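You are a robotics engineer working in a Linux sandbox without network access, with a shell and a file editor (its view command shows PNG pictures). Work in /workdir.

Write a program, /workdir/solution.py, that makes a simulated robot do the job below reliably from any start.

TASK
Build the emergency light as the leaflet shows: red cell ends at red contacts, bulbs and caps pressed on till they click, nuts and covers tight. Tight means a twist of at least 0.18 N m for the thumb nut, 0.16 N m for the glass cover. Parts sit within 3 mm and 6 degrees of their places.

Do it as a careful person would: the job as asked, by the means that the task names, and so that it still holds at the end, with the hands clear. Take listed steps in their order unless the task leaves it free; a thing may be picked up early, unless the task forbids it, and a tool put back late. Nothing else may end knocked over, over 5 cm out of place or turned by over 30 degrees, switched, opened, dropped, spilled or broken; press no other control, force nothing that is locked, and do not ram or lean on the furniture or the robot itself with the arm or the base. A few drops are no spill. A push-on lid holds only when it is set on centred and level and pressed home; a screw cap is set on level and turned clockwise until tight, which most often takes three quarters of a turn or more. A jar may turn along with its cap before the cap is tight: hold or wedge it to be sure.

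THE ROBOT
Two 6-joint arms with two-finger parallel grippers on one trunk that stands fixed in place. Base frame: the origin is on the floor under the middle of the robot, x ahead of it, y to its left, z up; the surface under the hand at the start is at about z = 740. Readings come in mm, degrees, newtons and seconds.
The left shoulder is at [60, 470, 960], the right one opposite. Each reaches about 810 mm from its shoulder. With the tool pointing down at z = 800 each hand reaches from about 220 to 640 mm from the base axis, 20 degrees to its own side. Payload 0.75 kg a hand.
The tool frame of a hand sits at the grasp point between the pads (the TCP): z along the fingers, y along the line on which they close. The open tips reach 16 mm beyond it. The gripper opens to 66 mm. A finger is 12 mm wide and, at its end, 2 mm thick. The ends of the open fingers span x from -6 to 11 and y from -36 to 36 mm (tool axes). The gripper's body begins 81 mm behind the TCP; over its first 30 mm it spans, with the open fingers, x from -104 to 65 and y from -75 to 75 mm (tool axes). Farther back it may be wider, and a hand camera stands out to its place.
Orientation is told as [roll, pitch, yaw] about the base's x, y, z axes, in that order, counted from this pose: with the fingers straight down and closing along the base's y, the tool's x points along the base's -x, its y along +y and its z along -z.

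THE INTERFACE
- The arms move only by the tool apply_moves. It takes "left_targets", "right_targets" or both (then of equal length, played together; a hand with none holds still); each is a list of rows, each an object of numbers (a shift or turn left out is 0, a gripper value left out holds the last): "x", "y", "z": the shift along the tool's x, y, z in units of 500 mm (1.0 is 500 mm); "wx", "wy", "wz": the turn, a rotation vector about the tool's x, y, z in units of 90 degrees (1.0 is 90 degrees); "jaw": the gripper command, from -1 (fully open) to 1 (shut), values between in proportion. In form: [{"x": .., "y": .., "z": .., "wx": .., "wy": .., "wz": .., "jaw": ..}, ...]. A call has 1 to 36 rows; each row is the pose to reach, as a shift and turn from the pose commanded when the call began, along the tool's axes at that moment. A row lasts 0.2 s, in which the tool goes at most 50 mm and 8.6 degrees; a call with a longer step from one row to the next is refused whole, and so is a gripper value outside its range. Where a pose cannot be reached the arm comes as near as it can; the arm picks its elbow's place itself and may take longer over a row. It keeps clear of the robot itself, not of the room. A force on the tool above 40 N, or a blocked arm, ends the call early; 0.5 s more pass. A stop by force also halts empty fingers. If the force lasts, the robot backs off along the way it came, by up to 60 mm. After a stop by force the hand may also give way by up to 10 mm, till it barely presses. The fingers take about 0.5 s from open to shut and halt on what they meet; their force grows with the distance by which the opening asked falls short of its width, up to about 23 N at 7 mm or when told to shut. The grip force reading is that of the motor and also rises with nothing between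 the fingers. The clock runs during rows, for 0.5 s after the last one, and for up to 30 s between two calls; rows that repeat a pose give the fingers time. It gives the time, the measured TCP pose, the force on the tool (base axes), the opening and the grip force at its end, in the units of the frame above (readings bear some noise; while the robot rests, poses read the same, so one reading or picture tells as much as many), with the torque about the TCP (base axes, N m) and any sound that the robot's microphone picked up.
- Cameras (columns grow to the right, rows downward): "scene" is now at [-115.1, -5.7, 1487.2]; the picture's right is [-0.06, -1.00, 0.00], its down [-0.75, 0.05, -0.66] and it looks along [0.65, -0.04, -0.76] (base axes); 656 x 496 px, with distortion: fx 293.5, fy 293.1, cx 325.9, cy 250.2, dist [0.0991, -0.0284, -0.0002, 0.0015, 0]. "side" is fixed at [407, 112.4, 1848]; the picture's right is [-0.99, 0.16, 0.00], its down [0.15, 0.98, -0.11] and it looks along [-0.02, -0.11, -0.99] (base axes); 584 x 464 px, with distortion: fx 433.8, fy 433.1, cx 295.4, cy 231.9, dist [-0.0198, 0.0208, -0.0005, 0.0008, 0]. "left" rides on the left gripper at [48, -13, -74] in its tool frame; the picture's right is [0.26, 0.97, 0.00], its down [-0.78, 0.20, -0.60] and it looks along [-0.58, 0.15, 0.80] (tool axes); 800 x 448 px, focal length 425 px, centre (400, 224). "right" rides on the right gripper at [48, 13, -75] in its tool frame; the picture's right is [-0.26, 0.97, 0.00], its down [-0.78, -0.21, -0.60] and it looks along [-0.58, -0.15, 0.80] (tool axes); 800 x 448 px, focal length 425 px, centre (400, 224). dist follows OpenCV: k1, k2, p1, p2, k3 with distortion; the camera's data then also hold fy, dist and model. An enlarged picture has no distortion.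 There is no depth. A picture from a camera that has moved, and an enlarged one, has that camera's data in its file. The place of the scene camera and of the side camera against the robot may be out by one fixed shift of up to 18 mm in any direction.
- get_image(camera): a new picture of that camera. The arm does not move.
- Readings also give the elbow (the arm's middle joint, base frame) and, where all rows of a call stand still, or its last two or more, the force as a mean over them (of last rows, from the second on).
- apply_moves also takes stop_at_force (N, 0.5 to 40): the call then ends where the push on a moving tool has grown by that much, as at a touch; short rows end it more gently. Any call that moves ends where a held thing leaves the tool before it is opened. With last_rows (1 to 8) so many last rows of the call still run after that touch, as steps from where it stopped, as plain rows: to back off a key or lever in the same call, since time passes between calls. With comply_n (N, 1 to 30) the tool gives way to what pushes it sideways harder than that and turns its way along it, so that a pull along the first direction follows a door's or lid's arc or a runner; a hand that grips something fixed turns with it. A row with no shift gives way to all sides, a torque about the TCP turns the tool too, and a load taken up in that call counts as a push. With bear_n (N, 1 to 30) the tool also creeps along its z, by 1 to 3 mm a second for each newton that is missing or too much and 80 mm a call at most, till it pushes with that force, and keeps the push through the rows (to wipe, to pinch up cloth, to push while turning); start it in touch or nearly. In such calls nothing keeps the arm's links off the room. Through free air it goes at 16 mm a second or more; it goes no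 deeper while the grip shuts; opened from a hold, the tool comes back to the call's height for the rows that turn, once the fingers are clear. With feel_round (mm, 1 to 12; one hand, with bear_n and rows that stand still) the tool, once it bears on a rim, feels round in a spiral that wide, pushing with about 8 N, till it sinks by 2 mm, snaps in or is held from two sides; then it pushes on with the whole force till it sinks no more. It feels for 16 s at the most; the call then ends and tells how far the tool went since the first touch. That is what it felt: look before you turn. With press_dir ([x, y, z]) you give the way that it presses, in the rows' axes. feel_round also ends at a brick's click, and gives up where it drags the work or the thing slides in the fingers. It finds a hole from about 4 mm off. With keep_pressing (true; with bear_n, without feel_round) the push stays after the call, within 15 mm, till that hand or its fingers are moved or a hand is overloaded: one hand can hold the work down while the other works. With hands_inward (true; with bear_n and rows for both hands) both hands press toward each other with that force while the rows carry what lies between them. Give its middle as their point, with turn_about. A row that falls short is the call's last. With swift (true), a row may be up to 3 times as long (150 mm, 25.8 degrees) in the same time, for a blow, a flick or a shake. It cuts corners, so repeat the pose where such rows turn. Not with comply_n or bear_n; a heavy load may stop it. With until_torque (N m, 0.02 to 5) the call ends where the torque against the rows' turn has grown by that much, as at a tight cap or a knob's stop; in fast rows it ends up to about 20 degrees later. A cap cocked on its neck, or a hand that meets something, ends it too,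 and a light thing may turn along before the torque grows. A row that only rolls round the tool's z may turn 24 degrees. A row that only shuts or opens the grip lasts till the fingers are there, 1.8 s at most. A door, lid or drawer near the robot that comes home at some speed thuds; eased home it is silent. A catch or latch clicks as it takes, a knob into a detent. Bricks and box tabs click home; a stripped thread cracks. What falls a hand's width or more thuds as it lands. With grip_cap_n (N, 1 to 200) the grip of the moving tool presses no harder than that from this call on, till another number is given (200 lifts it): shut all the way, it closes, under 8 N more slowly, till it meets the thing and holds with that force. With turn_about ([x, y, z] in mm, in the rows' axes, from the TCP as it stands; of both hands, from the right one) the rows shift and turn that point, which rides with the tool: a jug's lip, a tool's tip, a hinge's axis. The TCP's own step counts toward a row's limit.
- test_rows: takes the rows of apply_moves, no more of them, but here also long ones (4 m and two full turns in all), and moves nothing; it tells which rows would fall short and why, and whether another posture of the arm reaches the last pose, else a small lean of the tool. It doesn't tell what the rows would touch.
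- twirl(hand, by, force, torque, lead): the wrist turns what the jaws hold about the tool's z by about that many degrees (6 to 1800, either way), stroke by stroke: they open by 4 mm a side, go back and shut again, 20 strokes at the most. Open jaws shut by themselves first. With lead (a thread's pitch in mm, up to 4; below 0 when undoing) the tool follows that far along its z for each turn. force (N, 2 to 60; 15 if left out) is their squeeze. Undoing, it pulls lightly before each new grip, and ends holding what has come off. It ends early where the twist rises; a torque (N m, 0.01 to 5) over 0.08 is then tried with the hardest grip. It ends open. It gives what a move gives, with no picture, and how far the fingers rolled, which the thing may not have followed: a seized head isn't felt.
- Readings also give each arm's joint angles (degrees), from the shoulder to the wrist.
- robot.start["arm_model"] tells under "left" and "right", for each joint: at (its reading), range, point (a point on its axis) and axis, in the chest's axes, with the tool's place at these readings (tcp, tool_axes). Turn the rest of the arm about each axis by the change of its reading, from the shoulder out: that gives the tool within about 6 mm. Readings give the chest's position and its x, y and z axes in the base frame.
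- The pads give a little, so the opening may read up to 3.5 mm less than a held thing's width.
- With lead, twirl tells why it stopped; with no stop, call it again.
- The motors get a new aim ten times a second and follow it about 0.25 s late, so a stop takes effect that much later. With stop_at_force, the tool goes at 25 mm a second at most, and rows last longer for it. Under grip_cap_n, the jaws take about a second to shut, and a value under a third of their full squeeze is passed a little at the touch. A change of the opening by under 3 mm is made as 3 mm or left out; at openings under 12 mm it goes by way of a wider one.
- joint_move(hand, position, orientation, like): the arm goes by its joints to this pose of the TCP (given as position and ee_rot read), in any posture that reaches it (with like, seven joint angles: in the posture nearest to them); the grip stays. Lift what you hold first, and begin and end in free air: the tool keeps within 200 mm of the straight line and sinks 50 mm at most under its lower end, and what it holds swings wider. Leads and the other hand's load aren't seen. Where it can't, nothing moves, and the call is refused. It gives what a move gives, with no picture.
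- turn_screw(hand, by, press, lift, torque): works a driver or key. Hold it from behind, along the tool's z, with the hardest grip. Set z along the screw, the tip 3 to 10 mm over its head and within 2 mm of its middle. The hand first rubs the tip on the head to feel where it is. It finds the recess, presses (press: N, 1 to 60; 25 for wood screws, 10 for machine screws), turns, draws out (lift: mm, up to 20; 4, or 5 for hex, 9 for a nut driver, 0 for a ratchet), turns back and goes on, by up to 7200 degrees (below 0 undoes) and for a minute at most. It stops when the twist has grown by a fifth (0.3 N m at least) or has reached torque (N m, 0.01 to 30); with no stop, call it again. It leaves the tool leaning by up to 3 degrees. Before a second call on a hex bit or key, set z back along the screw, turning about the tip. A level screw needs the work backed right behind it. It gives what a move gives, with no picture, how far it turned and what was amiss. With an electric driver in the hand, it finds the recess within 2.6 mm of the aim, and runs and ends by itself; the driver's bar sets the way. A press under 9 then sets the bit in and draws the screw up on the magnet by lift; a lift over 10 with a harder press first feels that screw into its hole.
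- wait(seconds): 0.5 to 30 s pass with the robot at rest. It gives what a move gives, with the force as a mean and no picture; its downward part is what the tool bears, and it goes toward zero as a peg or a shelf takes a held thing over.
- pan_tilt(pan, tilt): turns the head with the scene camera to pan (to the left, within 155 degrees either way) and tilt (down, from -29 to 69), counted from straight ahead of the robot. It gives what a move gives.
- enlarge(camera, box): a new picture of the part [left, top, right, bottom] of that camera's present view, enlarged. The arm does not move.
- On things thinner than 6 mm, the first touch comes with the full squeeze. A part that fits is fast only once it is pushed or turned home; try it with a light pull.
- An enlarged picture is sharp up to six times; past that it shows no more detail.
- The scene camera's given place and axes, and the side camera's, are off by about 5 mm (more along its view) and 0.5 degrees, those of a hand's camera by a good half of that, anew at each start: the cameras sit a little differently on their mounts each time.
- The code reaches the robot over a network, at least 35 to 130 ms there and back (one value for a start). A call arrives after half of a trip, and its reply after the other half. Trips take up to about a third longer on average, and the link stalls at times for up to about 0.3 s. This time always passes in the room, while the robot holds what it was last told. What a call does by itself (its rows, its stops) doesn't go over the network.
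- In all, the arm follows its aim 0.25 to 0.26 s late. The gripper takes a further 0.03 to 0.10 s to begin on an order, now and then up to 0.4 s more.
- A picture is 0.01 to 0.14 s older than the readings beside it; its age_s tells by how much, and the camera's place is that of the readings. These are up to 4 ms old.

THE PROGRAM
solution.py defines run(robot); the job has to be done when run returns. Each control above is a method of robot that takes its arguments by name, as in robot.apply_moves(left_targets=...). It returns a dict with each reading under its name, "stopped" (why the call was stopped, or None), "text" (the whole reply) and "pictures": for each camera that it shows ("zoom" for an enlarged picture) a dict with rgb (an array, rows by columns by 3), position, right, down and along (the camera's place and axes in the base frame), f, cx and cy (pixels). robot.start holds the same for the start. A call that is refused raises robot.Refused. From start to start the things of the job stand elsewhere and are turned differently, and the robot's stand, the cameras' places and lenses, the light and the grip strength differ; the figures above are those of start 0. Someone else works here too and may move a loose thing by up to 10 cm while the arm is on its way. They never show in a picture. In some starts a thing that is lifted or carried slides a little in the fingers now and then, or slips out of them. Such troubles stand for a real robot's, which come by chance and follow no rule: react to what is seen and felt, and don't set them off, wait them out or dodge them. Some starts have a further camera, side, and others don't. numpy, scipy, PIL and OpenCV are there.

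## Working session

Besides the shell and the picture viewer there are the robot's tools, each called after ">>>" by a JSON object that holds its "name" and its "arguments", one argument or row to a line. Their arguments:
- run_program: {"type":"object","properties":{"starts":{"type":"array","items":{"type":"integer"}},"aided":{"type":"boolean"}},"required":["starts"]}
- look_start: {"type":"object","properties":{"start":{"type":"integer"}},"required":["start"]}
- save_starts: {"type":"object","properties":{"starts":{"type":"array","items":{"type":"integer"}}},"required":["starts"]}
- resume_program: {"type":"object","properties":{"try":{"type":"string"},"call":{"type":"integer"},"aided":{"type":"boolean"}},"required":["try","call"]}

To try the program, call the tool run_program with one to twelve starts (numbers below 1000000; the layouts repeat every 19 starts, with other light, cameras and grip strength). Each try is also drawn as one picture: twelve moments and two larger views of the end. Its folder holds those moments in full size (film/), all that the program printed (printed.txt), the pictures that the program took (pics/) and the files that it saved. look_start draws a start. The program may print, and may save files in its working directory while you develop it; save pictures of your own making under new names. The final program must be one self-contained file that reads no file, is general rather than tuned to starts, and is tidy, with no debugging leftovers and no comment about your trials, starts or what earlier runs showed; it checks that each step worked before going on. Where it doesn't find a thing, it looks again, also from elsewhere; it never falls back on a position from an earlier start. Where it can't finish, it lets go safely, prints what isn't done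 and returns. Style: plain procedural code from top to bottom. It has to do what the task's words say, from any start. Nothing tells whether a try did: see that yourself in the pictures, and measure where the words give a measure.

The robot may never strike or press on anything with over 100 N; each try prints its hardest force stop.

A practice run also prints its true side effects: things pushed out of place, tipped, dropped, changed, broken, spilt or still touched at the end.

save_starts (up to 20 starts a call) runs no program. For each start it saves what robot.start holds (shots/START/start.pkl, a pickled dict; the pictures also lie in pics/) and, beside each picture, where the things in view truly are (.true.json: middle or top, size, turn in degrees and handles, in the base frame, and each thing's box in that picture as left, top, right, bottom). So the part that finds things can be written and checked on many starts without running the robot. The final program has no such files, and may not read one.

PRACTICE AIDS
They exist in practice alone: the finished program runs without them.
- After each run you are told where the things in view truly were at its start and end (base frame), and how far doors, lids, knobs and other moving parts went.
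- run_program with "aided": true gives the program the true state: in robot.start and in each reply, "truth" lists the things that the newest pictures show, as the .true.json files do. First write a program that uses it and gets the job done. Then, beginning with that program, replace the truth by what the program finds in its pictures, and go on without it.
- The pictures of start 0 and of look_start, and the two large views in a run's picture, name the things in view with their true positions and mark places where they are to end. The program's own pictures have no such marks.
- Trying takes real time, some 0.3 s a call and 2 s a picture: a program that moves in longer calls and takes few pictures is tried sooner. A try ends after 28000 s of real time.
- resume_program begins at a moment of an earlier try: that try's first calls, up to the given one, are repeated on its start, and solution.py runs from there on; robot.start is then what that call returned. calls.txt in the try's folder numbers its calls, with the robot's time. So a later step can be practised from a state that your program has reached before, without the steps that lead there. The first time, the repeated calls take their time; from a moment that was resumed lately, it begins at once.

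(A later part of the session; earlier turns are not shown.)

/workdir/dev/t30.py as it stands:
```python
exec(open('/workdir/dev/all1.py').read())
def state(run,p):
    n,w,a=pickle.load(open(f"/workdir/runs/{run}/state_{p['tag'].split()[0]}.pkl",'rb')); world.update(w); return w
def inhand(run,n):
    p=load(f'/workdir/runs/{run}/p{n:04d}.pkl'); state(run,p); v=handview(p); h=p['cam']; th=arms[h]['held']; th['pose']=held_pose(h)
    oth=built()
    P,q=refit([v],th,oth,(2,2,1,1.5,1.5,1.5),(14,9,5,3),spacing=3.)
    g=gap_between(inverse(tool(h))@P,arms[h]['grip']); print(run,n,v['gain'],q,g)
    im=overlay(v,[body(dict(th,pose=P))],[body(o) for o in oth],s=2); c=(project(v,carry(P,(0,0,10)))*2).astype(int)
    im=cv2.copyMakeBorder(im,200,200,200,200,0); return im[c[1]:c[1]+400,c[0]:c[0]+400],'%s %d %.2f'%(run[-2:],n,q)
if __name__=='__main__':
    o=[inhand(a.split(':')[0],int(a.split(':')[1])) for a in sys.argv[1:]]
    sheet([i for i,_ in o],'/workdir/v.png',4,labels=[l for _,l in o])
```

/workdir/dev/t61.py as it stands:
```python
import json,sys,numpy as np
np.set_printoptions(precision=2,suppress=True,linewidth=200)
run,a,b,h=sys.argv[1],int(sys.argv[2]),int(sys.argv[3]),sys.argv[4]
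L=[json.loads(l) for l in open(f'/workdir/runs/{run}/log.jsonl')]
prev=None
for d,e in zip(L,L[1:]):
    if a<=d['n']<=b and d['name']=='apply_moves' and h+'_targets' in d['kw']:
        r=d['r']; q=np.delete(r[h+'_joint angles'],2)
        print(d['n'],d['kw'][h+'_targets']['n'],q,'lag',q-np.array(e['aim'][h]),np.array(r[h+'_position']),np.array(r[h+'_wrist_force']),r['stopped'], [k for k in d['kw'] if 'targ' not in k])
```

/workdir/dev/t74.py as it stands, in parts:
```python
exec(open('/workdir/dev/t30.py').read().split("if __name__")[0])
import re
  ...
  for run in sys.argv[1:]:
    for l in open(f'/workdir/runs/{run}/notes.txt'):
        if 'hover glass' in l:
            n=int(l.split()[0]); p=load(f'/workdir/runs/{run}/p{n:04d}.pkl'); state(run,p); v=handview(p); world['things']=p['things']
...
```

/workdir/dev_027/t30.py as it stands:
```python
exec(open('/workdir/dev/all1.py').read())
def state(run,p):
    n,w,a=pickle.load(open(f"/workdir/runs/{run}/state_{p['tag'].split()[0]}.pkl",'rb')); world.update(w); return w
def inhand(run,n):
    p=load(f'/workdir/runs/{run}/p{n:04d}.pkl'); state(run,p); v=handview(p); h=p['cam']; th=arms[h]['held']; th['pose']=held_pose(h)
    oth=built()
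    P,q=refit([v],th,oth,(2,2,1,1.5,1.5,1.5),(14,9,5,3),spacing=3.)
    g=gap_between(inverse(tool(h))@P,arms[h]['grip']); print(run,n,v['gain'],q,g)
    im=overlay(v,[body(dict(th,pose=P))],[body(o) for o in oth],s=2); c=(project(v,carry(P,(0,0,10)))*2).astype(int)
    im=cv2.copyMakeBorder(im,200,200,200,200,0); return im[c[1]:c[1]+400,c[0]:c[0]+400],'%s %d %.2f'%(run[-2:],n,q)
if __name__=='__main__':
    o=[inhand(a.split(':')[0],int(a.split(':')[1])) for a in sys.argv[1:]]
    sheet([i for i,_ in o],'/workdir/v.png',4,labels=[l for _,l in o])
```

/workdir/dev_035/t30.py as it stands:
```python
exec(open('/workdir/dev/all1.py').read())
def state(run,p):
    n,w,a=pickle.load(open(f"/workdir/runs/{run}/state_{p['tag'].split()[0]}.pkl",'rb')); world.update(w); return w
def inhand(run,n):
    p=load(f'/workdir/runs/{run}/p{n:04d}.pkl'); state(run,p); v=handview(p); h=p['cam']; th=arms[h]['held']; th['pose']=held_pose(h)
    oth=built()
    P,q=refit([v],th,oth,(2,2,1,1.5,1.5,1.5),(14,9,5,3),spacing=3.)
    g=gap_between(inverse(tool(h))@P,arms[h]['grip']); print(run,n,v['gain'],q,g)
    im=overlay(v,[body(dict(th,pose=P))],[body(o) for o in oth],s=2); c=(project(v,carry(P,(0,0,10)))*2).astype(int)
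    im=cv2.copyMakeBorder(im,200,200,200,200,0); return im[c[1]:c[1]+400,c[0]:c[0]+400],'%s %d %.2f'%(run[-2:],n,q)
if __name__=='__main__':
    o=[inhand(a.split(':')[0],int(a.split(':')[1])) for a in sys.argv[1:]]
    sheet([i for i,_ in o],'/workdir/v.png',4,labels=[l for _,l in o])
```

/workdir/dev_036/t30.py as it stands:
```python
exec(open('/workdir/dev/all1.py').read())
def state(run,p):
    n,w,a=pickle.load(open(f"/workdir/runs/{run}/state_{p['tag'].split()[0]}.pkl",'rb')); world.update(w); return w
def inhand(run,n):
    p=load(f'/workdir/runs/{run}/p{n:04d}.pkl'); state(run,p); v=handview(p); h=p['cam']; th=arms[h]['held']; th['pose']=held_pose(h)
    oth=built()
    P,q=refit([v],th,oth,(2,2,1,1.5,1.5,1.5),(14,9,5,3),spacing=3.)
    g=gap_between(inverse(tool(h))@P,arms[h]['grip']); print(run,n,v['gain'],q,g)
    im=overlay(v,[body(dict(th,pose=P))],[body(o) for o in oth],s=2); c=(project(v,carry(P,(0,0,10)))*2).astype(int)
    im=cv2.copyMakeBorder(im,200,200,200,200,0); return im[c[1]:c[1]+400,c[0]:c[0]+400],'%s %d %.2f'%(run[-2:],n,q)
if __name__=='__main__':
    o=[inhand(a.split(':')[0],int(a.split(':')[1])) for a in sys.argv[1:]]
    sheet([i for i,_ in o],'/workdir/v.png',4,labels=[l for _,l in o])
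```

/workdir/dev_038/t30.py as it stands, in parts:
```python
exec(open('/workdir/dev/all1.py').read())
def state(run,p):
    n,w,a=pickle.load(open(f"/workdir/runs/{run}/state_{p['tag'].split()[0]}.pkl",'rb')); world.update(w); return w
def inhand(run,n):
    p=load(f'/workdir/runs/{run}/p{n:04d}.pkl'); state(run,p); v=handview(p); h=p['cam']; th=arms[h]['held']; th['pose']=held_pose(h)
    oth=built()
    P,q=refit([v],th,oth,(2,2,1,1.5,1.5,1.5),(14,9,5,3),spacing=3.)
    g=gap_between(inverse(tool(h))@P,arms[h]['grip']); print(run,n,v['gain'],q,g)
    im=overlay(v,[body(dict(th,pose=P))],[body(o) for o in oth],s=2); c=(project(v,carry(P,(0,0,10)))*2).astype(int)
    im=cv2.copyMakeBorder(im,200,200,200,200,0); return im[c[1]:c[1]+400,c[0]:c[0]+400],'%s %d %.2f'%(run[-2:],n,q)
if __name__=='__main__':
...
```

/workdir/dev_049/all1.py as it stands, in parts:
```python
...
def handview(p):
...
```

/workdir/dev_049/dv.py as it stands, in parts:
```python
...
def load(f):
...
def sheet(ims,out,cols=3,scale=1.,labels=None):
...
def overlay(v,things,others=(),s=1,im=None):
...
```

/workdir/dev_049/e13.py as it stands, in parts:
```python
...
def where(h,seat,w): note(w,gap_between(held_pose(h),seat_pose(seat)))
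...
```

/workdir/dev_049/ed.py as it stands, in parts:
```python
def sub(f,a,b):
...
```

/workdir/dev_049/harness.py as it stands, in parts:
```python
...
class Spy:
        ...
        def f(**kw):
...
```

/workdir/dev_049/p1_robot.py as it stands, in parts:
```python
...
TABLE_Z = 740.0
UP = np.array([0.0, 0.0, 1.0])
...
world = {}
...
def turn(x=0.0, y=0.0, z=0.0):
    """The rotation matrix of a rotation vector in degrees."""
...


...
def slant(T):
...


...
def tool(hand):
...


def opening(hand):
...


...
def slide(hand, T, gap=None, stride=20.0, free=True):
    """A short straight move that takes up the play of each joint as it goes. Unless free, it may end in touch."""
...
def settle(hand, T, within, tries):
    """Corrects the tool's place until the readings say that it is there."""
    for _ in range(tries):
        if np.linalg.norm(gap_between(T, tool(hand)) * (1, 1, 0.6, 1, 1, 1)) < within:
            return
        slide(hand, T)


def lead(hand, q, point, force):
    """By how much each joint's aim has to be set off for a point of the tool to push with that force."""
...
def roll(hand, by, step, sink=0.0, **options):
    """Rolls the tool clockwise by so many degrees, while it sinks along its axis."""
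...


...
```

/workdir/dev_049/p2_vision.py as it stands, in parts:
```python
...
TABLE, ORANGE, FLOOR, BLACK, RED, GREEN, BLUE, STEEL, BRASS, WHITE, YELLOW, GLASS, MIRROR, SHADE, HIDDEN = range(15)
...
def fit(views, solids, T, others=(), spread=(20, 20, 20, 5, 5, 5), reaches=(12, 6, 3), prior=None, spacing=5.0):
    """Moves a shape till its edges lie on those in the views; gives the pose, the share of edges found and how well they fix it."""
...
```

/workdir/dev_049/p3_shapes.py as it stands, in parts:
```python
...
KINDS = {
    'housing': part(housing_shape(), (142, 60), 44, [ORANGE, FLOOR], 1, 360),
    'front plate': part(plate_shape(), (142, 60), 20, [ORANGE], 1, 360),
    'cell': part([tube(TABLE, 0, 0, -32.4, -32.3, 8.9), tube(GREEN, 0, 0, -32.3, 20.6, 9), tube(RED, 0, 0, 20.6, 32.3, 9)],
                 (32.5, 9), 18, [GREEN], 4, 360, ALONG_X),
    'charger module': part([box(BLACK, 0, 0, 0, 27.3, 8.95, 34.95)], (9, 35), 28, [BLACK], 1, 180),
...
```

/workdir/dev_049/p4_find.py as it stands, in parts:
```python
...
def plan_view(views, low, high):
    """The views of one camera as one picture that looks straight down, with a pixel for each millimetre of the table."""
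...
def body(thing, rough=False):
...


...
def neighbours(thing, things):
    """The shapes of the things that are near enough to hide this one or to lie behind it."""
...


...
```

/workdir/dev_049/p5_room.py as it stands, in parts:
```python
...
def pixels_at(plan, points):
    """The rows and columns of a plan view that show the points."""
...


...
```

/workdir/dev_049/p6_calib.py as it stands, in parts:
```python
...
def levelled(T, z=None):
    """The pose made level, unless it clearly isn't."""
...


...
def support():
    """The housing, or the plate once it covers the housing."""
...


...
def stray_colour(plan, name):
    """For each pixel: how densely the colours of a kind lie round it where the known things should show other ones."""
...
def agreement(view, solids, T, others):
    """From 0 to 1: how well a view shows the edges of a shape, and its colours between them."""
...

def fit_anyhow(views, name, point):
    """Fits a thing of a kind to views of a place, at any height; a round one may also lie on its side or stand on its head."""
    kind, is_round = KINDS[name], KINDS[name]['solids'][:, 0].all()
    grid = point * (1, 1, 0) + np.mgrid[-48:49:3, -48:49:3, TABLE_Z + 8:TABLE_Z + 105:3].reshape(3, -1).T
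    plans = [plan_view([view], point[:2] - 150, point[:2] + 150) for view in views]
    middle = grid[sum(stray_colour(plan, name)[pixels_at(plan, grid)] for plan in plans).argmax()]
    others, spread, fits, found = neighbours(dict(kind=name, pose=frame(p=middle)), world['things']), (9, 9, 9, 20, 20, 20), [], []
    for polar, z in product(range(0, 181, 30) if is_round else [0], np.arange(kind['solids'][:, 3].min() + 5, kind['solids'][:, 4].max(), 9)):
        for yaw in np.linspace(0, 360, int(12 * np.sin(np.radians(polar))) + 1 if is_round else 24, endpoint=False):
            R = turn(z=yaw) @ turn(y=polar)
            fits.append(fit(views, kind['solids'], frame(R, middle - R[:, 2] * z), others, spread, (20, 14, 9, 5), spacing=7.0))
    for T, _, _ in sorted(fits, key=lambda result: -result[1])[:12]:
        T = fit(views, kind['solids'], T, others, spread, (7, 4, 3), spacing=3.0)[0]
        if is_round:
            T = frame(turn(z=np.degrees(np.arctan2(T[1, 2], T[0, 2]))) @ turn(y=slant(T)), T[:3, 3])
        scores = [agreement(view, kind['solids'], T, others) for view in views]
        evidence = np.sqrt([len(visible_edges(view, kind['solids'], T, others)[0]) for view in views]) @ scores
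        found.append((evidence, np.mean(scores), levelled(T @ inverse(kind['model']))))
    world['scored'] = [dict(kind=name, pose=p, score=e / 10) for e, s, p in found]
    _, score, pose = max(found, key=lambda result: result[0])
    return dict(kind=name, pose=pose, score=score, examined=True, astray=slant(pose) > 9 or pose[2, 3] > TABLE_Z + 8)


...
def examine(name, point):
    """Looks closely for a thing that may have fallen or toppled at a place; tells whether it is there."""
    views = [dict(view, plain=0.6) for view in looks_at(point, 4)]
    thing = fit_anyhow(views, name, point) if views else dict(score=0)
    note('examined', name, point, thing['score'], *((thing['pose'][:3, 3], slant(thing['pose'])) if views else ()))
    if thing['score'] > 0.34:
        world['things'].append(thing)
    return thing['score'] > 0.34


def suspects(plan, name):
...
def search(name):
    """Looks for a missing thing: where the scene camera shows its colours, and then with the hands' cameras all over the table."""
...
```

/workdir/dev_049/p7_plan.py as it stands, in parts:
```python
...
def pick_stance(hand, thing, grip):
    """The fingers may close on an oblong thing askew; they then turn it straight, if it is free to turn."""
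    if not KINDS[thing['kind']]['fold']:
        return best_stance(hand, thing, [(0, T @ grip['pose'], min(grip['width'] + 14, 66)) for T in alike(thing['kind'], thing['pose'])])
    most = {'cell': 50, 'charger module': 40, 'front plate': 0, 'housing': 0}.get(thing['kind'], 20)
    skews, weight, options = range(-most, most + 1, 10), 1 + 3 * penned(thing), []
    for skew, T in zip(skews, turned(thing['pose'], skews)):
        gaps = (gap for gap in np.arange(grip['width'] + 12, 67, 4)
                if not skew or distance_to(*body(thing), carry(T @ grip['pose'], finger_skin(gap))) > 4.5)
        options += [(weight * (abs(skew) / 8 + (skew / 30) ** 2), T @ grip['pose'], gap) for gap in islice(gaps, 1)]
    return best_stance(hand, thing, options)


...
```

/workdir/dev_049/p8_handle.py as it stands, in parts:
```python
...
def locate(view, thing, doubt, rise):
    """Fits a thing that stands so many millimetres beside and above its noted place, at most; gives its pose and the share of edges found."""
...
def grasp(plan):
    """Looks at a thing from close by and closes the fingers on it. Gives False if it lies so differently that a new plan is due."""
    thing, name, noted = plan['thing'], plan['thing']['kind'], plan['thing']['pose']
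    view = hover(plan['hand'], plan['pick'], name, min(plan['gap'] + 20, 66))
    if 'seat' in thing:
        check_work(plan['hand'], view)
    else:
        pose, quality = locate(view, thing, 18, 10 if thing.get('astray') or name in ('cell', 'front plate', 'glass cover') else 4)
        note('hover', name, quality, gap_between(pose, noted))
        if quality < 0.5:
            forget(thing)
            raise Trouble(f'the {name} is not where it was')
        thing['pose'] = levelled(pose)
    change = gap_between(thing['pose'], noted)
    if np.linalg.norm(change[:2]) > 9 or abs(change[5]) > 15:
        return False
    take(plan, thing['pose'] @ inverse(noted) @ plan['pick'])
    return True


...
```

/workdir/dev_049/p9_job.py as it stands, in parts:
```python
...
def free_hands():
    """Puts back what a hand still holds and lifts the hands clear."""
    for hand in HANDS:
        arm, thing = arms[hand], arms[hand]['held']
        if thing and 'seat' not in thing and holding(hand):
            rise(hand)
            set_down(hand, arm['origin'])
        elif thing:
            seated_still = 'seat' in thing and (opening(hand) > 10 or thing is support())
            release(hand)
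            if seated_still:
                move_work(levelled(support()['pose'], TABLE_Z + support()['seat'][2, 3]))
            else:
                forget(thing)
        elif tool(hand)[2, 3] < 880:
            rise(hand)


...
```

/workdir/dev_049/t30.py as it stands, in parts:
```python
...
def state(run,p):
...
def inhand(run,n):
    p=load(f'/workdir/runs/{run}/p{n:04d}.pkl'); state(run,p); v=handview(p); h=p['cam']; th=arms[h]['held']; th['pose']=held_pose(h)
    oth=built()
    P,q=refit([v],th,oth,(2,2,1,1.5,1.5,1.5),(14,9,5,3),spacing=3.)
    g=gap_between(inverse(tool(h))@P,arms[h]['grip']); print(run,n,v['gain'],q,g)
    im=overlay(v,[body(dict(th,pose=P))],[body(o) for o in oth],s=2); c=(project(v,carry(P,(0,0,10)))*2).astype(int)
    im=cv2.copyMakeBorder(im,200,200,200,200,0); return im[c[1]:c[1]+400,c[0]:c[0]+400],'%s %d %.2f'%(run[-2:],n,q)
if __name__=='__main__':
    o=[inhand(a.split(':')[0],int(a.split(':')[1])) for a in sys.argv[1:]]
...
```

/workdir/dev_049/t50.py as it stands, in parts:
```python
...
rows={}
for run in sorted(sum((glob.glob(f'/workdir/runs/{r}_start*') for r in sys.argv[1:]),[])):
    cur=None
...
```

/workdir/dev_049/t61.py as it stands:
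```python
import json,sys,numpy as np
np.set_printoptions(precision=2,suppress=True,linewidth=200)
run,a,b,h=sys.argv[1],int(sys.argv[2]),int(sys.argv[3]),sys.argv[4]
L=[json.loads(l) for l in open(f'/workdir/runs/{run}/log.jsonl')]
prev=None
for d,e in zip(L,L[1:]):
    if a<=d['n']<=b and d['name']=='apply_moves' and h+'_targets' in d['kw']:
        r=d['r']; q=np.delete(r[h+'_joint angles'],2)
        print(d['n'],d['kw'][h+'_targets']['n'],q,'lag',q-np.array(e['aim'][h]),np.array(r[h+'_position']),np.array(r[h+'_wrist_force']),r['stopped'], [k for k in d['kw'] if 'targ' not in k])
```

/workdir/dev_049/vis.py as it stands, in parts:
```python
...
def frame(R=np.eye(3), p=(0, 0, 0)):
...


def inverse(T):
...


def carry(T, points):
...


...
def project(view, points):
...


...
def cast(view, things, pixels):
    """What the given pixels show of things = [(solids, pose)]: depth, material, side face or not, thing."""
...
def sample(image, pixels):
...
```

```bash
cd /workdir; grep -h " ground " runs/049_start*/notes.txt runs/037_start*/notes.txt | awk '{gsub(/[\[\]]/,""); printf "%s/%s ", $4, $7}'; echo; export OMP_NUM_THREADS=1; python dev/t61.py 049_start64 574 578 right | cut -c1-200; cat dev/p4*.py | sed -n 1,166p
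```

```text
-0.79/19.2 -0.68/18.9 -0.52/18.7 -0.54/18.4 1.03/23.0 1.94/14.8 0.78/18.4 1.67/15.2 -0.92/18.3 -0.75/20.7 0.57/31.5 1.52/11.3 0.54/16.7 1.04/14.6 -0.32/36.5 -0.56/27.2 0.31/28.1 0.28/14.8 1.33/17.2 2.74/13.1 1.86/15.8 1.45/32.2 1.27/23.0 3.50/10.8 2.43/11.1 -0.29/18.9 0.33/17.7 
574 2 [ 41.7  12.8 139.   -1.   34.4  -3.5] lag [ 0.11  0.2   0.39 -0.14  0.11  0.12] [ 243.9 -308.4  776.4] [-3.1 -2.2  3.6] None []
575 7 [ 41.6  17.3 138.9   0.1  30.   -3.8] lag [ 0.01 -0.03  0.   -0.06  0.01 -0.04] [ 243.4 -306.8  755.5] [-1.  -0.6  7.9] stopped in row 7 (right hand): the force on the tool passed its limit at 4
576 2 [ 41.6  17.3 138.9   0.1  30.   -4. ] lag [ 0.16  0.12  0.    0.04  0.17 -0.09] [ 243.4 -306.8  755.6] [-0.3  2.7  1. ] None []
577 2 [ 41.6  17.4 138.9   0.   29.8  -3.9] lag [ 0.31 -1.02  0.    0.68  1.39  0.11] [ 243.7 -307.1  755.3] [-7.2 -2.2 31.5] None []
578 4 [ 41.4  17.3 138.9  -0.1  30.1  -4.2] lag [-0.16  0.52  0.12 -0.12  0.24 -0.33] [ 244.3 -307.5  755.7] [-2.4 -1.3 -4.5] None []


# ---------------------------------------------------------------- finding things

PLATFORM_X, PLATFORM_Z, STAND_Z = 172.0, 833.0, 12.0


def plan_view(views, low, high):
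    """The views of one camera as one picture that looks straight down, with a pixel for each millimetre of the table."""
    eye = views[0]['T'][:3, 3]
    T, f = frame(np.diag([1.0, -1.0, -1.0]), eye), eye[2] - TABLE_Z
    nearest = max(low[0], eye[0] + (PLATFORM_X + 3 - eye[0]) * f / max(eye[2] - PLATFORM_Z, 1) if eye[0] < PLATFORM_X else PLATFORM_X)
    x, y = np.meshgrid(np.arange(int(min(nearest, high[0] - 40)), int(high[0])), np.arange(int(high[1]), int(low[1]), -1))
    ground = np.stack([x, y, np.full(x.shape, TABLE_Z)], -1)
    rgb, seen = np.zeros(x.shape + (3,), np.uint8), np.zeros(x.shape, bool)
    gain = np.median([view['gain'] for view in views], 0)
    for view in views:
        clear = np.ones(view['rgb'].shape[:2], np.uint8)
        for hull in view['blind']:
            cv2.fillConvexPoly(clear, hull.astype(np.int32), 0)
        pixels = project(view, ground).astype(np.float32)
        inside = cv2.remap(cv2.erode(clear, np.ones((9, 9)), borderValue=0), pixels, None, cv2.INTER_NEAREST) > 0
        rgb[inside & ~seen] = sample(cv2.blur(view['rgb'], (2, 2) if view['f'] > 1.8 * f else (1, 1)), pixels)[inside & ~seen]
        seen |= inside
    plan = make_view(rgb, T, f, (eye[0] - x[0, 0], y[0, 0] - eye[1]), gain=gain)
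    return dict(plan, seen=seen, rough=True)


def likeness(plan, materials):
    """From 0 to 1 for each pixel: how much it looks like one of the materials."""
    best = 0
    for tint in plan['tints'][list(materials)].reshape(-1, 3):
        off = cv2.transform((plan['tint'] - tint) ** 2, np.float32([[1 / 0.4 ** 2, 1 / 0.22 ** 2, 1 / 0.22 ** 2]]))
        best = np.maximum(best, 1 / (1 + off * off / 4))
    return best * plan['seen']


def bare_table(plan):
    """The pixels that show the table top, in light or in shade."""
    off = plan['tint'] - plan['tints'][TABLE, 0]
    return plan['seen'] & (off[..., 0] > -0.75) & (off[..., 0] < 0.35) & (np.abs(off[..., 1]) < 0.2) & (np.abs(off[..., 2]) < 0.15)


def table_top(plan):
    """The pixels within the table's edges, as far as they show."""
    bare = cv2.morphologyEx(bare_table(plan).astype(np.uint8), cv2.MORPH_OPEN, np.ones((21, 21)), borderValue=0)
    return cv2.fillConvexPoly(np.zeros_like(bare), cv2.convexHull(cv2.findNonZero(bare)), 1) > 0 if bare.any() else bare > 0


def body(thing, rough=False):
    kind = KINDS[thing['kind']]
    return kind['rough' if rough else 'solids'], thing['pose'] @ kind['model']


def reach_of(thing):
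    return float(np.hypot(*KINDS[thing['kind']]['half'])) if KINDS[thing['kind']]['fold'] else KINDS[thing['kind']]['half'][0]


def neighbours(thing, things):
    """The shapes of the things that are near enough to hide this one or to lie behind it."""
    return [body(other) for other in things if other is not thing
            and np.linalg.norm(other['pose'][:2, 3] - thing['pose'][:2, 3]) < reach_of(other) + reach_of(thing) + 45]


def refit(views, thing, things, spread, reaches, **options):
    """Fits a thing to the views; gives its pose and the share of its edges that were found."""
    T, quality, _ = fit(views, *body(thing, 'rough' in views[0]), neighbours(thing, things), spread, reaches, **options)
    return T @ inverse(KINDS[thing['kind']]['model']), quality


def covered(plan, things):
    """The pixels that the things take up."""
    mask = np.zeros(plan['seen'].shape, np.uint8)
    for thing in things:
        (a, b), height = KINDS[thing['kind']]['half'], KINDS[thing['kind']]['height']
        hulls = [[(x, y, z) for x in (-a, a) for y in (-b, b) for z in (0, height)]]
        if a > 100:
            hulls = [[(x, y, z) for x in (-c, c) for y in (-d, d) for z in (0, height)] for c, d in ((115, 60), (142, 12))]
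        elif not KINDS[thing['kind']]['fold']:
            hulls = [[(a * np.cos(t), a * np.sin(t), z) for t in np.arange(0, 6.3, 0.5) for z in (0, height)]]
        for hull in hulls:
            cv2.fillConvexPoly(mask, cv2.convexHull(project(plan, carry(thing['pose'], hull)).round().astype(np.int32)), 1)
    return mask > 0


def detect(plan, name, known, foot=None):
    """Candidates of one kind in a plan view, best first: patches of its colours whose edges fit its shape."""
    kind = KINDS[name]
    narrow, wide, large = min(kind['half']), max(kind['half']), max(kind['half']) > 100
    bare = bare_table(plan)
    own = likeness(plan, kind['keys']) * (table_top(plan) & ~bare) * (cv2.dilate(covered(plan, known).astype(np.uint8), np.ones((3, 3))) == 0)
    spot = min(0.55 * narrow + 0.15 * wide, 35)
    density, surround = (cv2.GaussianBlur(own.astype(np.float32), (0, 0), width, borderType=cv2.BORDER_CONSTANT) for width in (spot, min(2.5 * spot, 80)))
    table = cv2.blur(bare.astype(np.float32), (int(2.6 * wide + 30),) * 2)
    promise = (density - 0.8 * surround) * np.minimum(table + 0.1, 0.6)
    peaks = (promise >= cv2.dilate(promise, np.ones((int(1.5 * narrow) | 1,) * 2))) & (density > 0.15) & (table > 0.12)
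    rows, columns = np.nonzero(peaks)
    order = np.argsort(-promise[peaks])[:3 if large else kind['count'] + 5]
    foot = foot or TABLE_Z + {'front plate': STAND_Z, 'cell': 2}.get(name, 0)
    found = []
    for pixel in np.c_[columns, rows][order]:
        x, y, _ = on_level(plan, pixel, foot + (1.0 if name == 'reflector' else 0.6) * kind['height'])
        guesses = [dict(kind=name, pose=level(x, y, foot, yaw)) for yaw in np.arange(0, kind['fold'] or 1, 10 if large else 15)]
        others = neighbours(guesses[0], known)
        tries = [shift_search(plan, *body(guess, True), others, *((72, 6.0, 140) if large else (12 + 0.25 * wide, 2.0, 70))) for guess in guesses]
        fits = []
        for _, T in sorted(tries, key=lambda t: -t[0])[:4 if large else 3]:
            thing = dict(kind=name, pose=T @ inverse(kind['model']))
            thing['pose'], thing['score'] = refit([plan], thing, known, (30, 30, 30, 0.3, 0.3, 8) if large else (9, 9, 0.5, 0.3, 0.3, 8),
                                                  (10, 7, 5, 3) if large else (4, 3), spacing=4.0 if large else 2.5)
            fits.append(thing)
        found.append(max(fits, key=lambda thing: thing['score']))
    return sorted(found, key=lambda thing: -thing['score'])


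def overlap(thing, other):
    """Whether two things would stand in each other."""
    for a, b in ((thing, other), (other, thing)):
        inside = np.abs(carry(inverse(b['pose']), a['pose'][:3, 3])[:2]) - KINDS[b['kind']]['half']
        if inside.max() < 0.6 * min(KINDS[a['kind']]['half']) and not (min(KINDS[b['kind']]['half']) > 50 and inside[0] > -25):
            return True
    return False


def standing(thing):
    """A candidate's score, less a share for each time that a hand has looked for it there in vain."""
    return thing['score'] - 0.2 * sum(miss['kind'] == thing['kind'] and overlap(miss, thing) for miss in world['misses'])


def recognise(plan, names, known):
    """The things of these kinds that a plan view shows besides the known ones: the surest are taken first."""
    found = []
    for group in [['front plate'], ['housing'], ['glass cover', 'cell', 'bulb', 'mains terminal', 'surge module'],
                  ['charger module', 'thumb nut', 'green cap', 'red cap', 'reflector']]:
        wanted = [name for name in group if name in names and sum(thing['kind'] == name for thing in known) < KINDS[name]['count']]
        candidates = [thing for name in wanted for thing in detect(plan, name, known + found)]
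        for thing in sorted(candidates, key=standing, reverse=True):
            room = KINDS[thing['kind']]['count'] - sum(other['kind'] == thing['kind'] for other in known + found)
            if room > 0 and standing(thing) > 0.5 and not any(overlap(thing, other) for other in known + found):
                found.append(thing)
    return found


def scene_views():
    """Enlarged pictures of the scene camera that together cover the table."""
    camera = world['scene']
    corners = carry(inverse(camera_pose(camera)), [(x, y, TABLE_Z) for x in (175, 500, 830) for y in (-620, 0, 720)])
    lens = np.array([[camera['f'], 0, camera['cx']], [0, camera['f'], camera['cy']], [0, 0, 1]])
    pixels = cv2.projectPoints(corners, np.zeros(3), np.zeros(3), lens, np.array(camera.get('dist', np.zeros(5))))[0][:, 0]
    size = np.array(camera['rgb'].shape[1::-1])
    low, high = np.maximum(pixels.min(0), 0), np.minimum(pixels.max(0), size)
    tiles = np.ceil((high - low) / (0.72 * camera['f'])).astype(int)
    views = []
    for tile in np.ndindex(*tiles):
        corner = low + (high - low) * tile / tiles
        area = np.r_[np.maximum(corner - 3, 0), np.minimum(corner + (high - low) / tiles + 3, size)]
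        picture = ask('enlarge', camera='scene', box=area.tolist())['pictures']['zoom']
        views.append(make_view(picture['rgb'], shifted(camera_pose(picture), world['scene_shift']), picture['f'], (picture['cx'] - 0.5, picture['cy'] - 0.5)))
    return views


def hand_view(hand):
    picture = ask('get_image', camera=hand)['pictures'][hand]
    view = make_view(picture['rgb'], tool(hand) @ camera_mount(hand), picture['f'], (picture['cx'] - 0.5, picture['cy'] - 0.5))
    view['blind'] = finger_outlines(view, tool(hand), opening(hand))
    return view
```

```bash
cd /workdir; export OMP_NUM_THREADS=1; python - <<'E'
import json,glob,re,numpy as np
out=[]
for run in sorted(glob.glob('/workdir/runs/049_start*')):
    log={d['n']:d for d in map(json.loads,open(run+'/log.jsonl'))}
    hov=None
    for l in open(run+'/notes.txt'):
        if '=====' in l: m=re.search(r'===== (.*?) (left|right) ',l); kind,h=m.groups()
        if ' hover ' in l or (' work ' in l): hov=int(l.split()[0])
        if ' closed ' in l and 'cap' not in kind:
            n=int(l.split()[0]); miss=float(l.split('[')[1].split()[2])
            zs=[log[k]['r'][h+'_position'][2] for k in range(hov+1,n) if h+'_position' in log[k]['r']]
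            zs=np.array(zs)-zs[-1]+miss
            low=zs[zs<9]
            out.append((low[0],miss,kind,run[-2:],n,len(low)))
a=np.array([o[0] for o in out]); print(len(a),np.percentile(a,[1,10,50,90,99]))
print(sorted(out,key=lambda o:-o[0])[:8])
E
```

```text
271 [-4.64 -1.4   0.    1.4   3.43]
[(np.float64(3.9000000000000226), -1.7, 'surge module', '68', 175, 2), (np.float64(3.7), 0.2, 'mains terminal', '68', 218, 2), (np.float64(3.4999999999999774), -1.9, 'surge module', '61', 154, 2), (np.float64(3.400000000000091), -0.5, 'bulb', '66', 631, 2), (np.float64(3.299999999999977), -0.6, 'reflector', '70', 689, 2), (np.float64(2.9000000000000226), -0.2, 'cell', '68', 138, 2), (np.float64(2.6), 2.6, 'reflector', '69', 556, 1), (np.float64(2.3), 2.3, 'charger module', '68', 261, 1)]
```

```bash
cd /workdir; export OMP_NUM_THREADS=1; cat dev/ed.py; python - <<'E'
exec(open('/workdir/dev/ed.py').read())
sub('p6','''def fit_anyhow(views, name, point):''','''def end_for_end(views, thing):
    """Puts the noted pose of a cover right if its ribs, which belong round the glass, show at the other end; tells whether they did."""
    angles, heights = np.meshgrid(np.radians(np.arange(0, 360, 1.5)), np.r_[3:16, 24:37])
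    wall, ribs, seen = np.stack([28.3 * np.cos(angles), 28.3 * np.sin(angles), heights], -1), 0, 0
    for view in views:
        pixels, eye = project(view, carry(thing['pose'], wall)), carry(inverse(thing['pose']), view['T'][:3, 3])
        _, material, _, owner = cast(view, [body(thing)] + neighbours(thing, world['things']), pixels.reshape(-1, 2))
        facing = wall[..., :2] @ eye[:2] / 28.3 > 28.3 + 0.15 * np.linalg.norm(eye)
        shade = np.where(facing & ((owner == 0) & (material != HIDDEN)).reshape(facing.shape), sample(view['tint'], pixels)[..., 0], np.nan)
        ripple = (2 * shade - np.roll(shade, 5, 1) - np.roll(shade, -5, 1)).reshape(2, 13, -1)
        ribs, seen = ribs + np.abs(np.nansum(ripple, 1)).sum(1), seen + np.isfinite(ripple).sum((1, 2))
    lower, upper = ribs / (seen + 100)
    note('ribs', lower * 100, upper * 100, seen)
    wrong = lower > 1.5 * upper + 0.03
    if wrong:
        thing['pose'] = levelled(thing['pose'] @ frame(turn(y=180), KINDS['glass cover']['height'] * UP))
        thing.update(astray=True, relayed=False)
    return wrong


def fit_anyhow(views, name, point):''')
sub('p6','''    if thing['score'] > 0.34:
        world['things'].append(thing)
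''','''    if thing['score'] > 0.34:
        world['things'].append(thing)
        if name == 'glass cover':
            end_for_end(views, thing)
''')
sub('p8','''        pose, quality = locate(view, thing, 18, 10 if thing.get('astray') or name in ('cell', 'front plate', 'glass cover') else 4)
''','''        raised = thing.get('astray') or name in ('cell', 'front plate', 'glass cover')
        pose, quality = locate(view, thing, 18, 10 if raised and not thing.get('examined') else 4)
''')
sub('p8','''        thing['pose'] = levelled(pose)
    change =''','''        thing['pose'] = levelled(pose)
        if name == 'glass cover' and end_for_end([view], thing):
            return False
    change =''')
sub('p8','''    slide(hand, T)
    settle(hand, T, 1.8, 2)
''','''    slide(hand, T)
    if tool(hand)[2, 3] < T[2, 3] + 5:
        settle(hand, T, 1.8, 2)
''')
sub('p7','''np.arange(grip['width'] + 12, 67, 4)''','''np.arange(grip['width'] + (8 if thing.get('astray') else 12), 67, 4)''')
sub('p9','''(opening(hand) > 10 or thing is support())''','''(opening(hand) > arm['plan']['width'] - 14 or thing is support())''')
E
cat > dev/t75.py <<'E'
exec(open('/workdir/dev/t30.py').read().split("if __name__")[0])
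R=[]
def note(*a): R.append(a)
for run in sorted(sum((glob.glob(f'/workdir/runs/{r}_start*') for r in sys.argv[1:]),[])):
    run=run.split('/')[-1]
    for l in open(f'/workdir/runs/{run}/notes.txt'):
        if 'hover glass' in l:
          try:
            n=int(l.split()[0]); p=load(f'/workdir/runs/{run}/p{n:04d}.pkl'); state(run,p); v=handview(p); world['things']=p['things']
            th=min([t for t in world['things'] if t['kind']=='glass cover' and 'seat' not in t],key=lambda t:np.linalg.norm(t['pose'][:2,3]-tool(p['cam'])[:2,3]))
            P,q=locate(v,th,18,10); th['pose']=P
            if q<.5: continue
            w=end_for_end([v],th); print(run[-11:],n,round(q,2),'%.1f %.1f'%R[-1][1:3],R[-1][3],'FLIP' if w else '')
          except Exception as e: print(run,n,repr(e))
E
python dev/t75.py 049 046 037 > /tmp/o.txt; wc -l /tmp/o.txt; awk '{print $4/($5+0.01), $0}' /tmp/o.txt | sort -rn | head -14
```

```text
def sub(f,a,b):
    f='/workdir/dev/'+[g for g in __import__('os').listdir('/workdir/dev') if g.startswith(f+'_') or g==f][0]
    s=open(f).read(); assert s.count(a)==1,(f,a,s.count(a)); open(f,'w').write(s.replace(a,b))
def cut(f,a,b,new):
    f='/workdir/dev/'+[g for g in __import__('os').listdir('/workdir/dev') if g.startswith(f+'_') or g==f][0]
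    s=open(f).read(); assert s.count(a)==1,(f,a,s.count(a)); i=s.index(a); j=s.index(b,i) if b else len(s); open(f,'w').write(s[:i]+new+s[j:])
97 /tmp/o.txt
12.5773 049_start67 761 0.76 36.6 2.9 [689 684] FLIP
9.70297 049_start67 797 0.78 9.8 1.0 [130 130] FLIP
3.54582 049_start67 778 0.75 8.9 2.5 [ 19 802] FLIP
2.25806 037_start41 752 0.91 0.7 0.3 [ 8 13] 
2.23092 037_start38 857 0.9 11.4 5.1 [195 195] FLIP
1.96513 049_start61 742 0.94 12.4 6.3 [208 208] FLIP
1.9128 037_start56 594 0.92 13.6 7.1 [117 117] 
1.84576 037_start54 674 0.92 14.6 7.9 [182 182] 
1.69514 037_start49 723 0.9 12.9 7.6 [312 312] 
1.69473 049_start61 801 0.89 15.1 8.9 [338 338] 
1.60093 037_start57 711 0.9 6.9 4.3 [195 195] 
1.58068 037_start56 612 0.92 14.4 9.1 [299 299] 
1.40351 049_start68 758 0.85 10.4 7.4 [390 390] 
1.30156 037_start54 609 0.93 14.2 10.9 [286 286] 
```

```bash
cd /workdir; export OMP_NUM_THREADS=1; python - <<'E'
exec(open('/workdir/dev/ed.py').read())
sub('p6','np.r_[3:16, 24:37]','np.r_[8:18, 23:33]')
sub('p6','.reshape(2, 13, -1)','.reshape(2, 10, -1)')
sub('p6','lower > 1.5 * upper + 0.03','lower > 2.5 * upper + 0.03')
E
python dev/t75.py 049 046 037 036 > /tmp/o.txt; wc -l /tmp/o.txt; awk '{print $4-2.5*$5, $0}' /tmp/o.txt | sort -rn | head -8
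cat > dev/t76.py <<'E'
exec(open('/workdir/dev/t30.py').read().split("if __name__")[0])
import re
for run in sorted(glob.glob('/workdir/runs/0[34]*_start*')):
    if not os.path.exists(run+'/notes.txt'): continue
    run=run.split('/')[-1]
    for l in open(f'/workdir/runs/{run}/notes.txt'):
        if 'examined glass' in l and float(l.split(']')[1].split()[0])>.34:
            n=int(l.split()[0]); ps=[p for p in (load(f) for f in sorted(glob.glob(f'/workdir/runs/{run}/p*.pkl')) if n-14<=int(f[-8:-4])<=n) if p['cam']!='scene'][-4:]
            state(run,ps[0]); world['things']=ps[-1]['things']; vs=[dict(handview(p),plain=.6) for p in ps]
            th=fit_anyhow(vs,'glass cover',np.array(l.split('[')[1].split(']')[0].split(),float)); print(run,n,round(th['score'],2),round(slant(th['pose'])),end=' '); print(end_for_end(vs,th))
E
python dev/t76.py 2>&1 | grep -v "^False"
```

```text
132 /tmp/o.txt
27.95 049_start67 761 0.76 35.2 2.9 [530 530] FLIP
7.75 049_start67 778 0.75 14.0 2.5 [ 36 563] FLIP
5.3 049_start67 797 0.78 9.3 1.6 [100 100] FLIP
0 049_start66 695 0.91 0.0 0.0 [0 0] 
0 049_start65 681 0.98 0.0 0.0 [0 0] 
0 049_start65 618 0.86 0.0 0.0 [0 0] 
0 049_start62 782 0.92 0.0 0.0 [0 0] 
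0 049_start62 702 0.88 0.0 0.0 [0 0] 
041_start55 864 0.74 0 ribs 4.290649956646436 19.792764133911326 [2656 3007]
Traceback (most recent call last):
  File "/workdir/dev/t76.py", line 9, in <module>
    state(run,ps[0]); world['things']=ps[-1]['things']; vs=[dict(handview(p),plain=.6) for p in ps]
    ~~~~~^^^^^^^^^^^
  File "<string>", line 3, in state
IndexError: list index out of range
```

```bash
cd /workdir; export OMP_NUM_THREADS=1; sed -i "s/            state(run,ps\[0\]); world/            if not ps[0]['tag']: ps[0]['tag']='glass'\n            if not os.path.exists(f\"\/workdir\/runs\/{run}\/state_{ps[0]['tag'].split()[0]}.pkl\"): continue\n            state(run,ps[0]); world/; s/print(end_for_end(vs,th))/print(end_for_end(vs,th))/" dev/t76.py; python dev/t76.py 2>&1 | paste - - | cut -c1-120
```

```text
041_start55 864 0.74 0 ribs 4.290649956646436 19.792764133911326 [2656 3007]	False
049_start61 765 0.7 179 ribs 2.528004758687132 16.559198552911933 [2870 2870]	False
049_start67 715 0.72 90 ribs 4.483790962492467 35.42196646866391 [3530 3530]	False
049_start67 756 0.32 157 ribs 11.97833800583743 8.355048533236042 [3460 3460]	False
049_start70 862 0.64 0 ribs 2.7465397537134257 17.475191197033453 [3040 2878]	False
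```

```bash
cd /workdir; export OMP_NUM_THREADS=1; cat > dev/t77.py <<'E'
exec(open('/workdir/dev/t30.py').read().split("if __name__")[0])
run='049_start67'
ps=[load(f'/workdir/runs/{run}/p{n:04d}.pkl') for n in (750,752,754,756)]
h=load(f'/workdir/runs/{run}/p0761.pkl'); th=[t for t in h['things'] if t['kind']=='glass cover' and t.get('examined')][0]
state(run,ps[0]); world['things']=ps[-1]['things']; vs=[dict(handview(p),plain=.6) for p in ps]
S=KINDS['glass cover']['solids']; ims=[]
for P in (th['pose'],th['pose']@frame(turn(y=180),40*UP)):
    T,q,_=fit(vs,S,P,[],(9,9,9,20,20,20),(14,9,7,4,3),spacing=3.)
    print(q,T[:3,3],T[:3,2],[round(agreement(v,S,T,[]),2) for v in vs],[fit([v],S,T,[],(9,9,9,20,20,20),(9,7,4,3),spacing=3.)[0][:3,3] for v in vs])
    print(end_for_end(vs,dict(th,pose=T)))
for v in vs:
    im=overlay(v,[(S,T)],s=2); c=(project(v,carry(T,(0,0,20)))*2).astype(int); im=cv2.copyMakeBorder(im,170,170,170,170,0); ims.append(im[c[1]:c[1]+340,c[0]:c[0]+340])
sheet(ims,'/workdir/v.png',4)
t=fit_anyhow(vs,'glass cover',np.array([374.6,-134.5,770]))
for s in sorted(world['scored'],key=lambda s:-s['score']): print(round(s['score'],2),carry(s['pose'],(0,0,20)),s['pose'][:3,2])
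grid = np.array([374.6,-134.5,0]) + np.mgrid[-48:49:3, -48:49:3, TABLE_Z + 8:TABLE_Z + 105:3].reshape(3, -1).T
plans = [plan_view([view], np.array([374.6,-134.5]) - 150, np.array([374.6,-134.5]) + 150) for view in vs]
print(grid[sum(stray_colour(plan, 'glass cover')[pixels_at(plan, grid)] for plan in plans).argmax()], carry(T,(0,0,20)))
E
python dev/t77.py
```

```text
0.7460063897763578 [ 364.49 -114.17  769.02] [ 0.47 -0.89 -0.01] [np.float64(0.75), np.float64(0.39), np.float64(0.41), np.float64(0.74)] [array([ 364.53, -113.93,  768.3 ]), array([ 363.73, -113.39,  766.67]), array([ 363.71, -114.3 ,  768.47]), array([ 365.  , -114.57,  768.58])]
ribs 36.51993336397059 5.926831862505744 [3300 3300]
True
0.808695652173913 [ 382.92 -149.96  768.77] [-0.46  0.89  0.  ] [np.float64(0.73), np.float64(0.64), np.float64(0.65), np.float64(0.8)] [array([ 383.09, -149.65,  768.33]), array([ 382.17, -148.52,  767.3 ]), array([ 383.38, -149.69,  769.67]), array([ 383.74, -148.88,  768.95])]
ribs 5.893342759874132 36.62231088381762 [3320 3320]
False
1.05 [ 374.18 -132.39  769.16] [-0.21 -0.32 -0.92]
0.92 [ 374.56 -131.45  769.5 ] [-0.03 -0.02 -1.  ]
0.9 [ 374.55 -132.01  773.49] [0. 0. 1.]
0.86 [ 371.42 -125.17  776.61] [-0.06  0.02 -1.  ]
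0.85 [ 373.27 -131.6   770.15] [ 0.36  0.13 -0.92]
0.84 [ 374.08 -132.28  772.74] [0.52 0.33 0.79]
0.84 [ 375.32 -133.37  771.13] [ 0.   -0.31 -0.95]
0.82 [ 372.5  -125.25  776.57] [-0.24 -0.01 -0.97]
0.78 [ 374.46 -132.59  772.1 ] [-0.46 -0.18  0.87]
0.67 [ 376.14 -133.45  774.64] [ 0.38 -0.77 -0.51]
0.66 [ 371.84 -125.78  774.47] [-0.2   0.28 -0.94]
0.61 [ 375.7  -128.08  771.38] [ 0.33  0.42 -0.84]
[ 371.6 -131.5  790. ] [ 373.76 -132.18  768.82]
```

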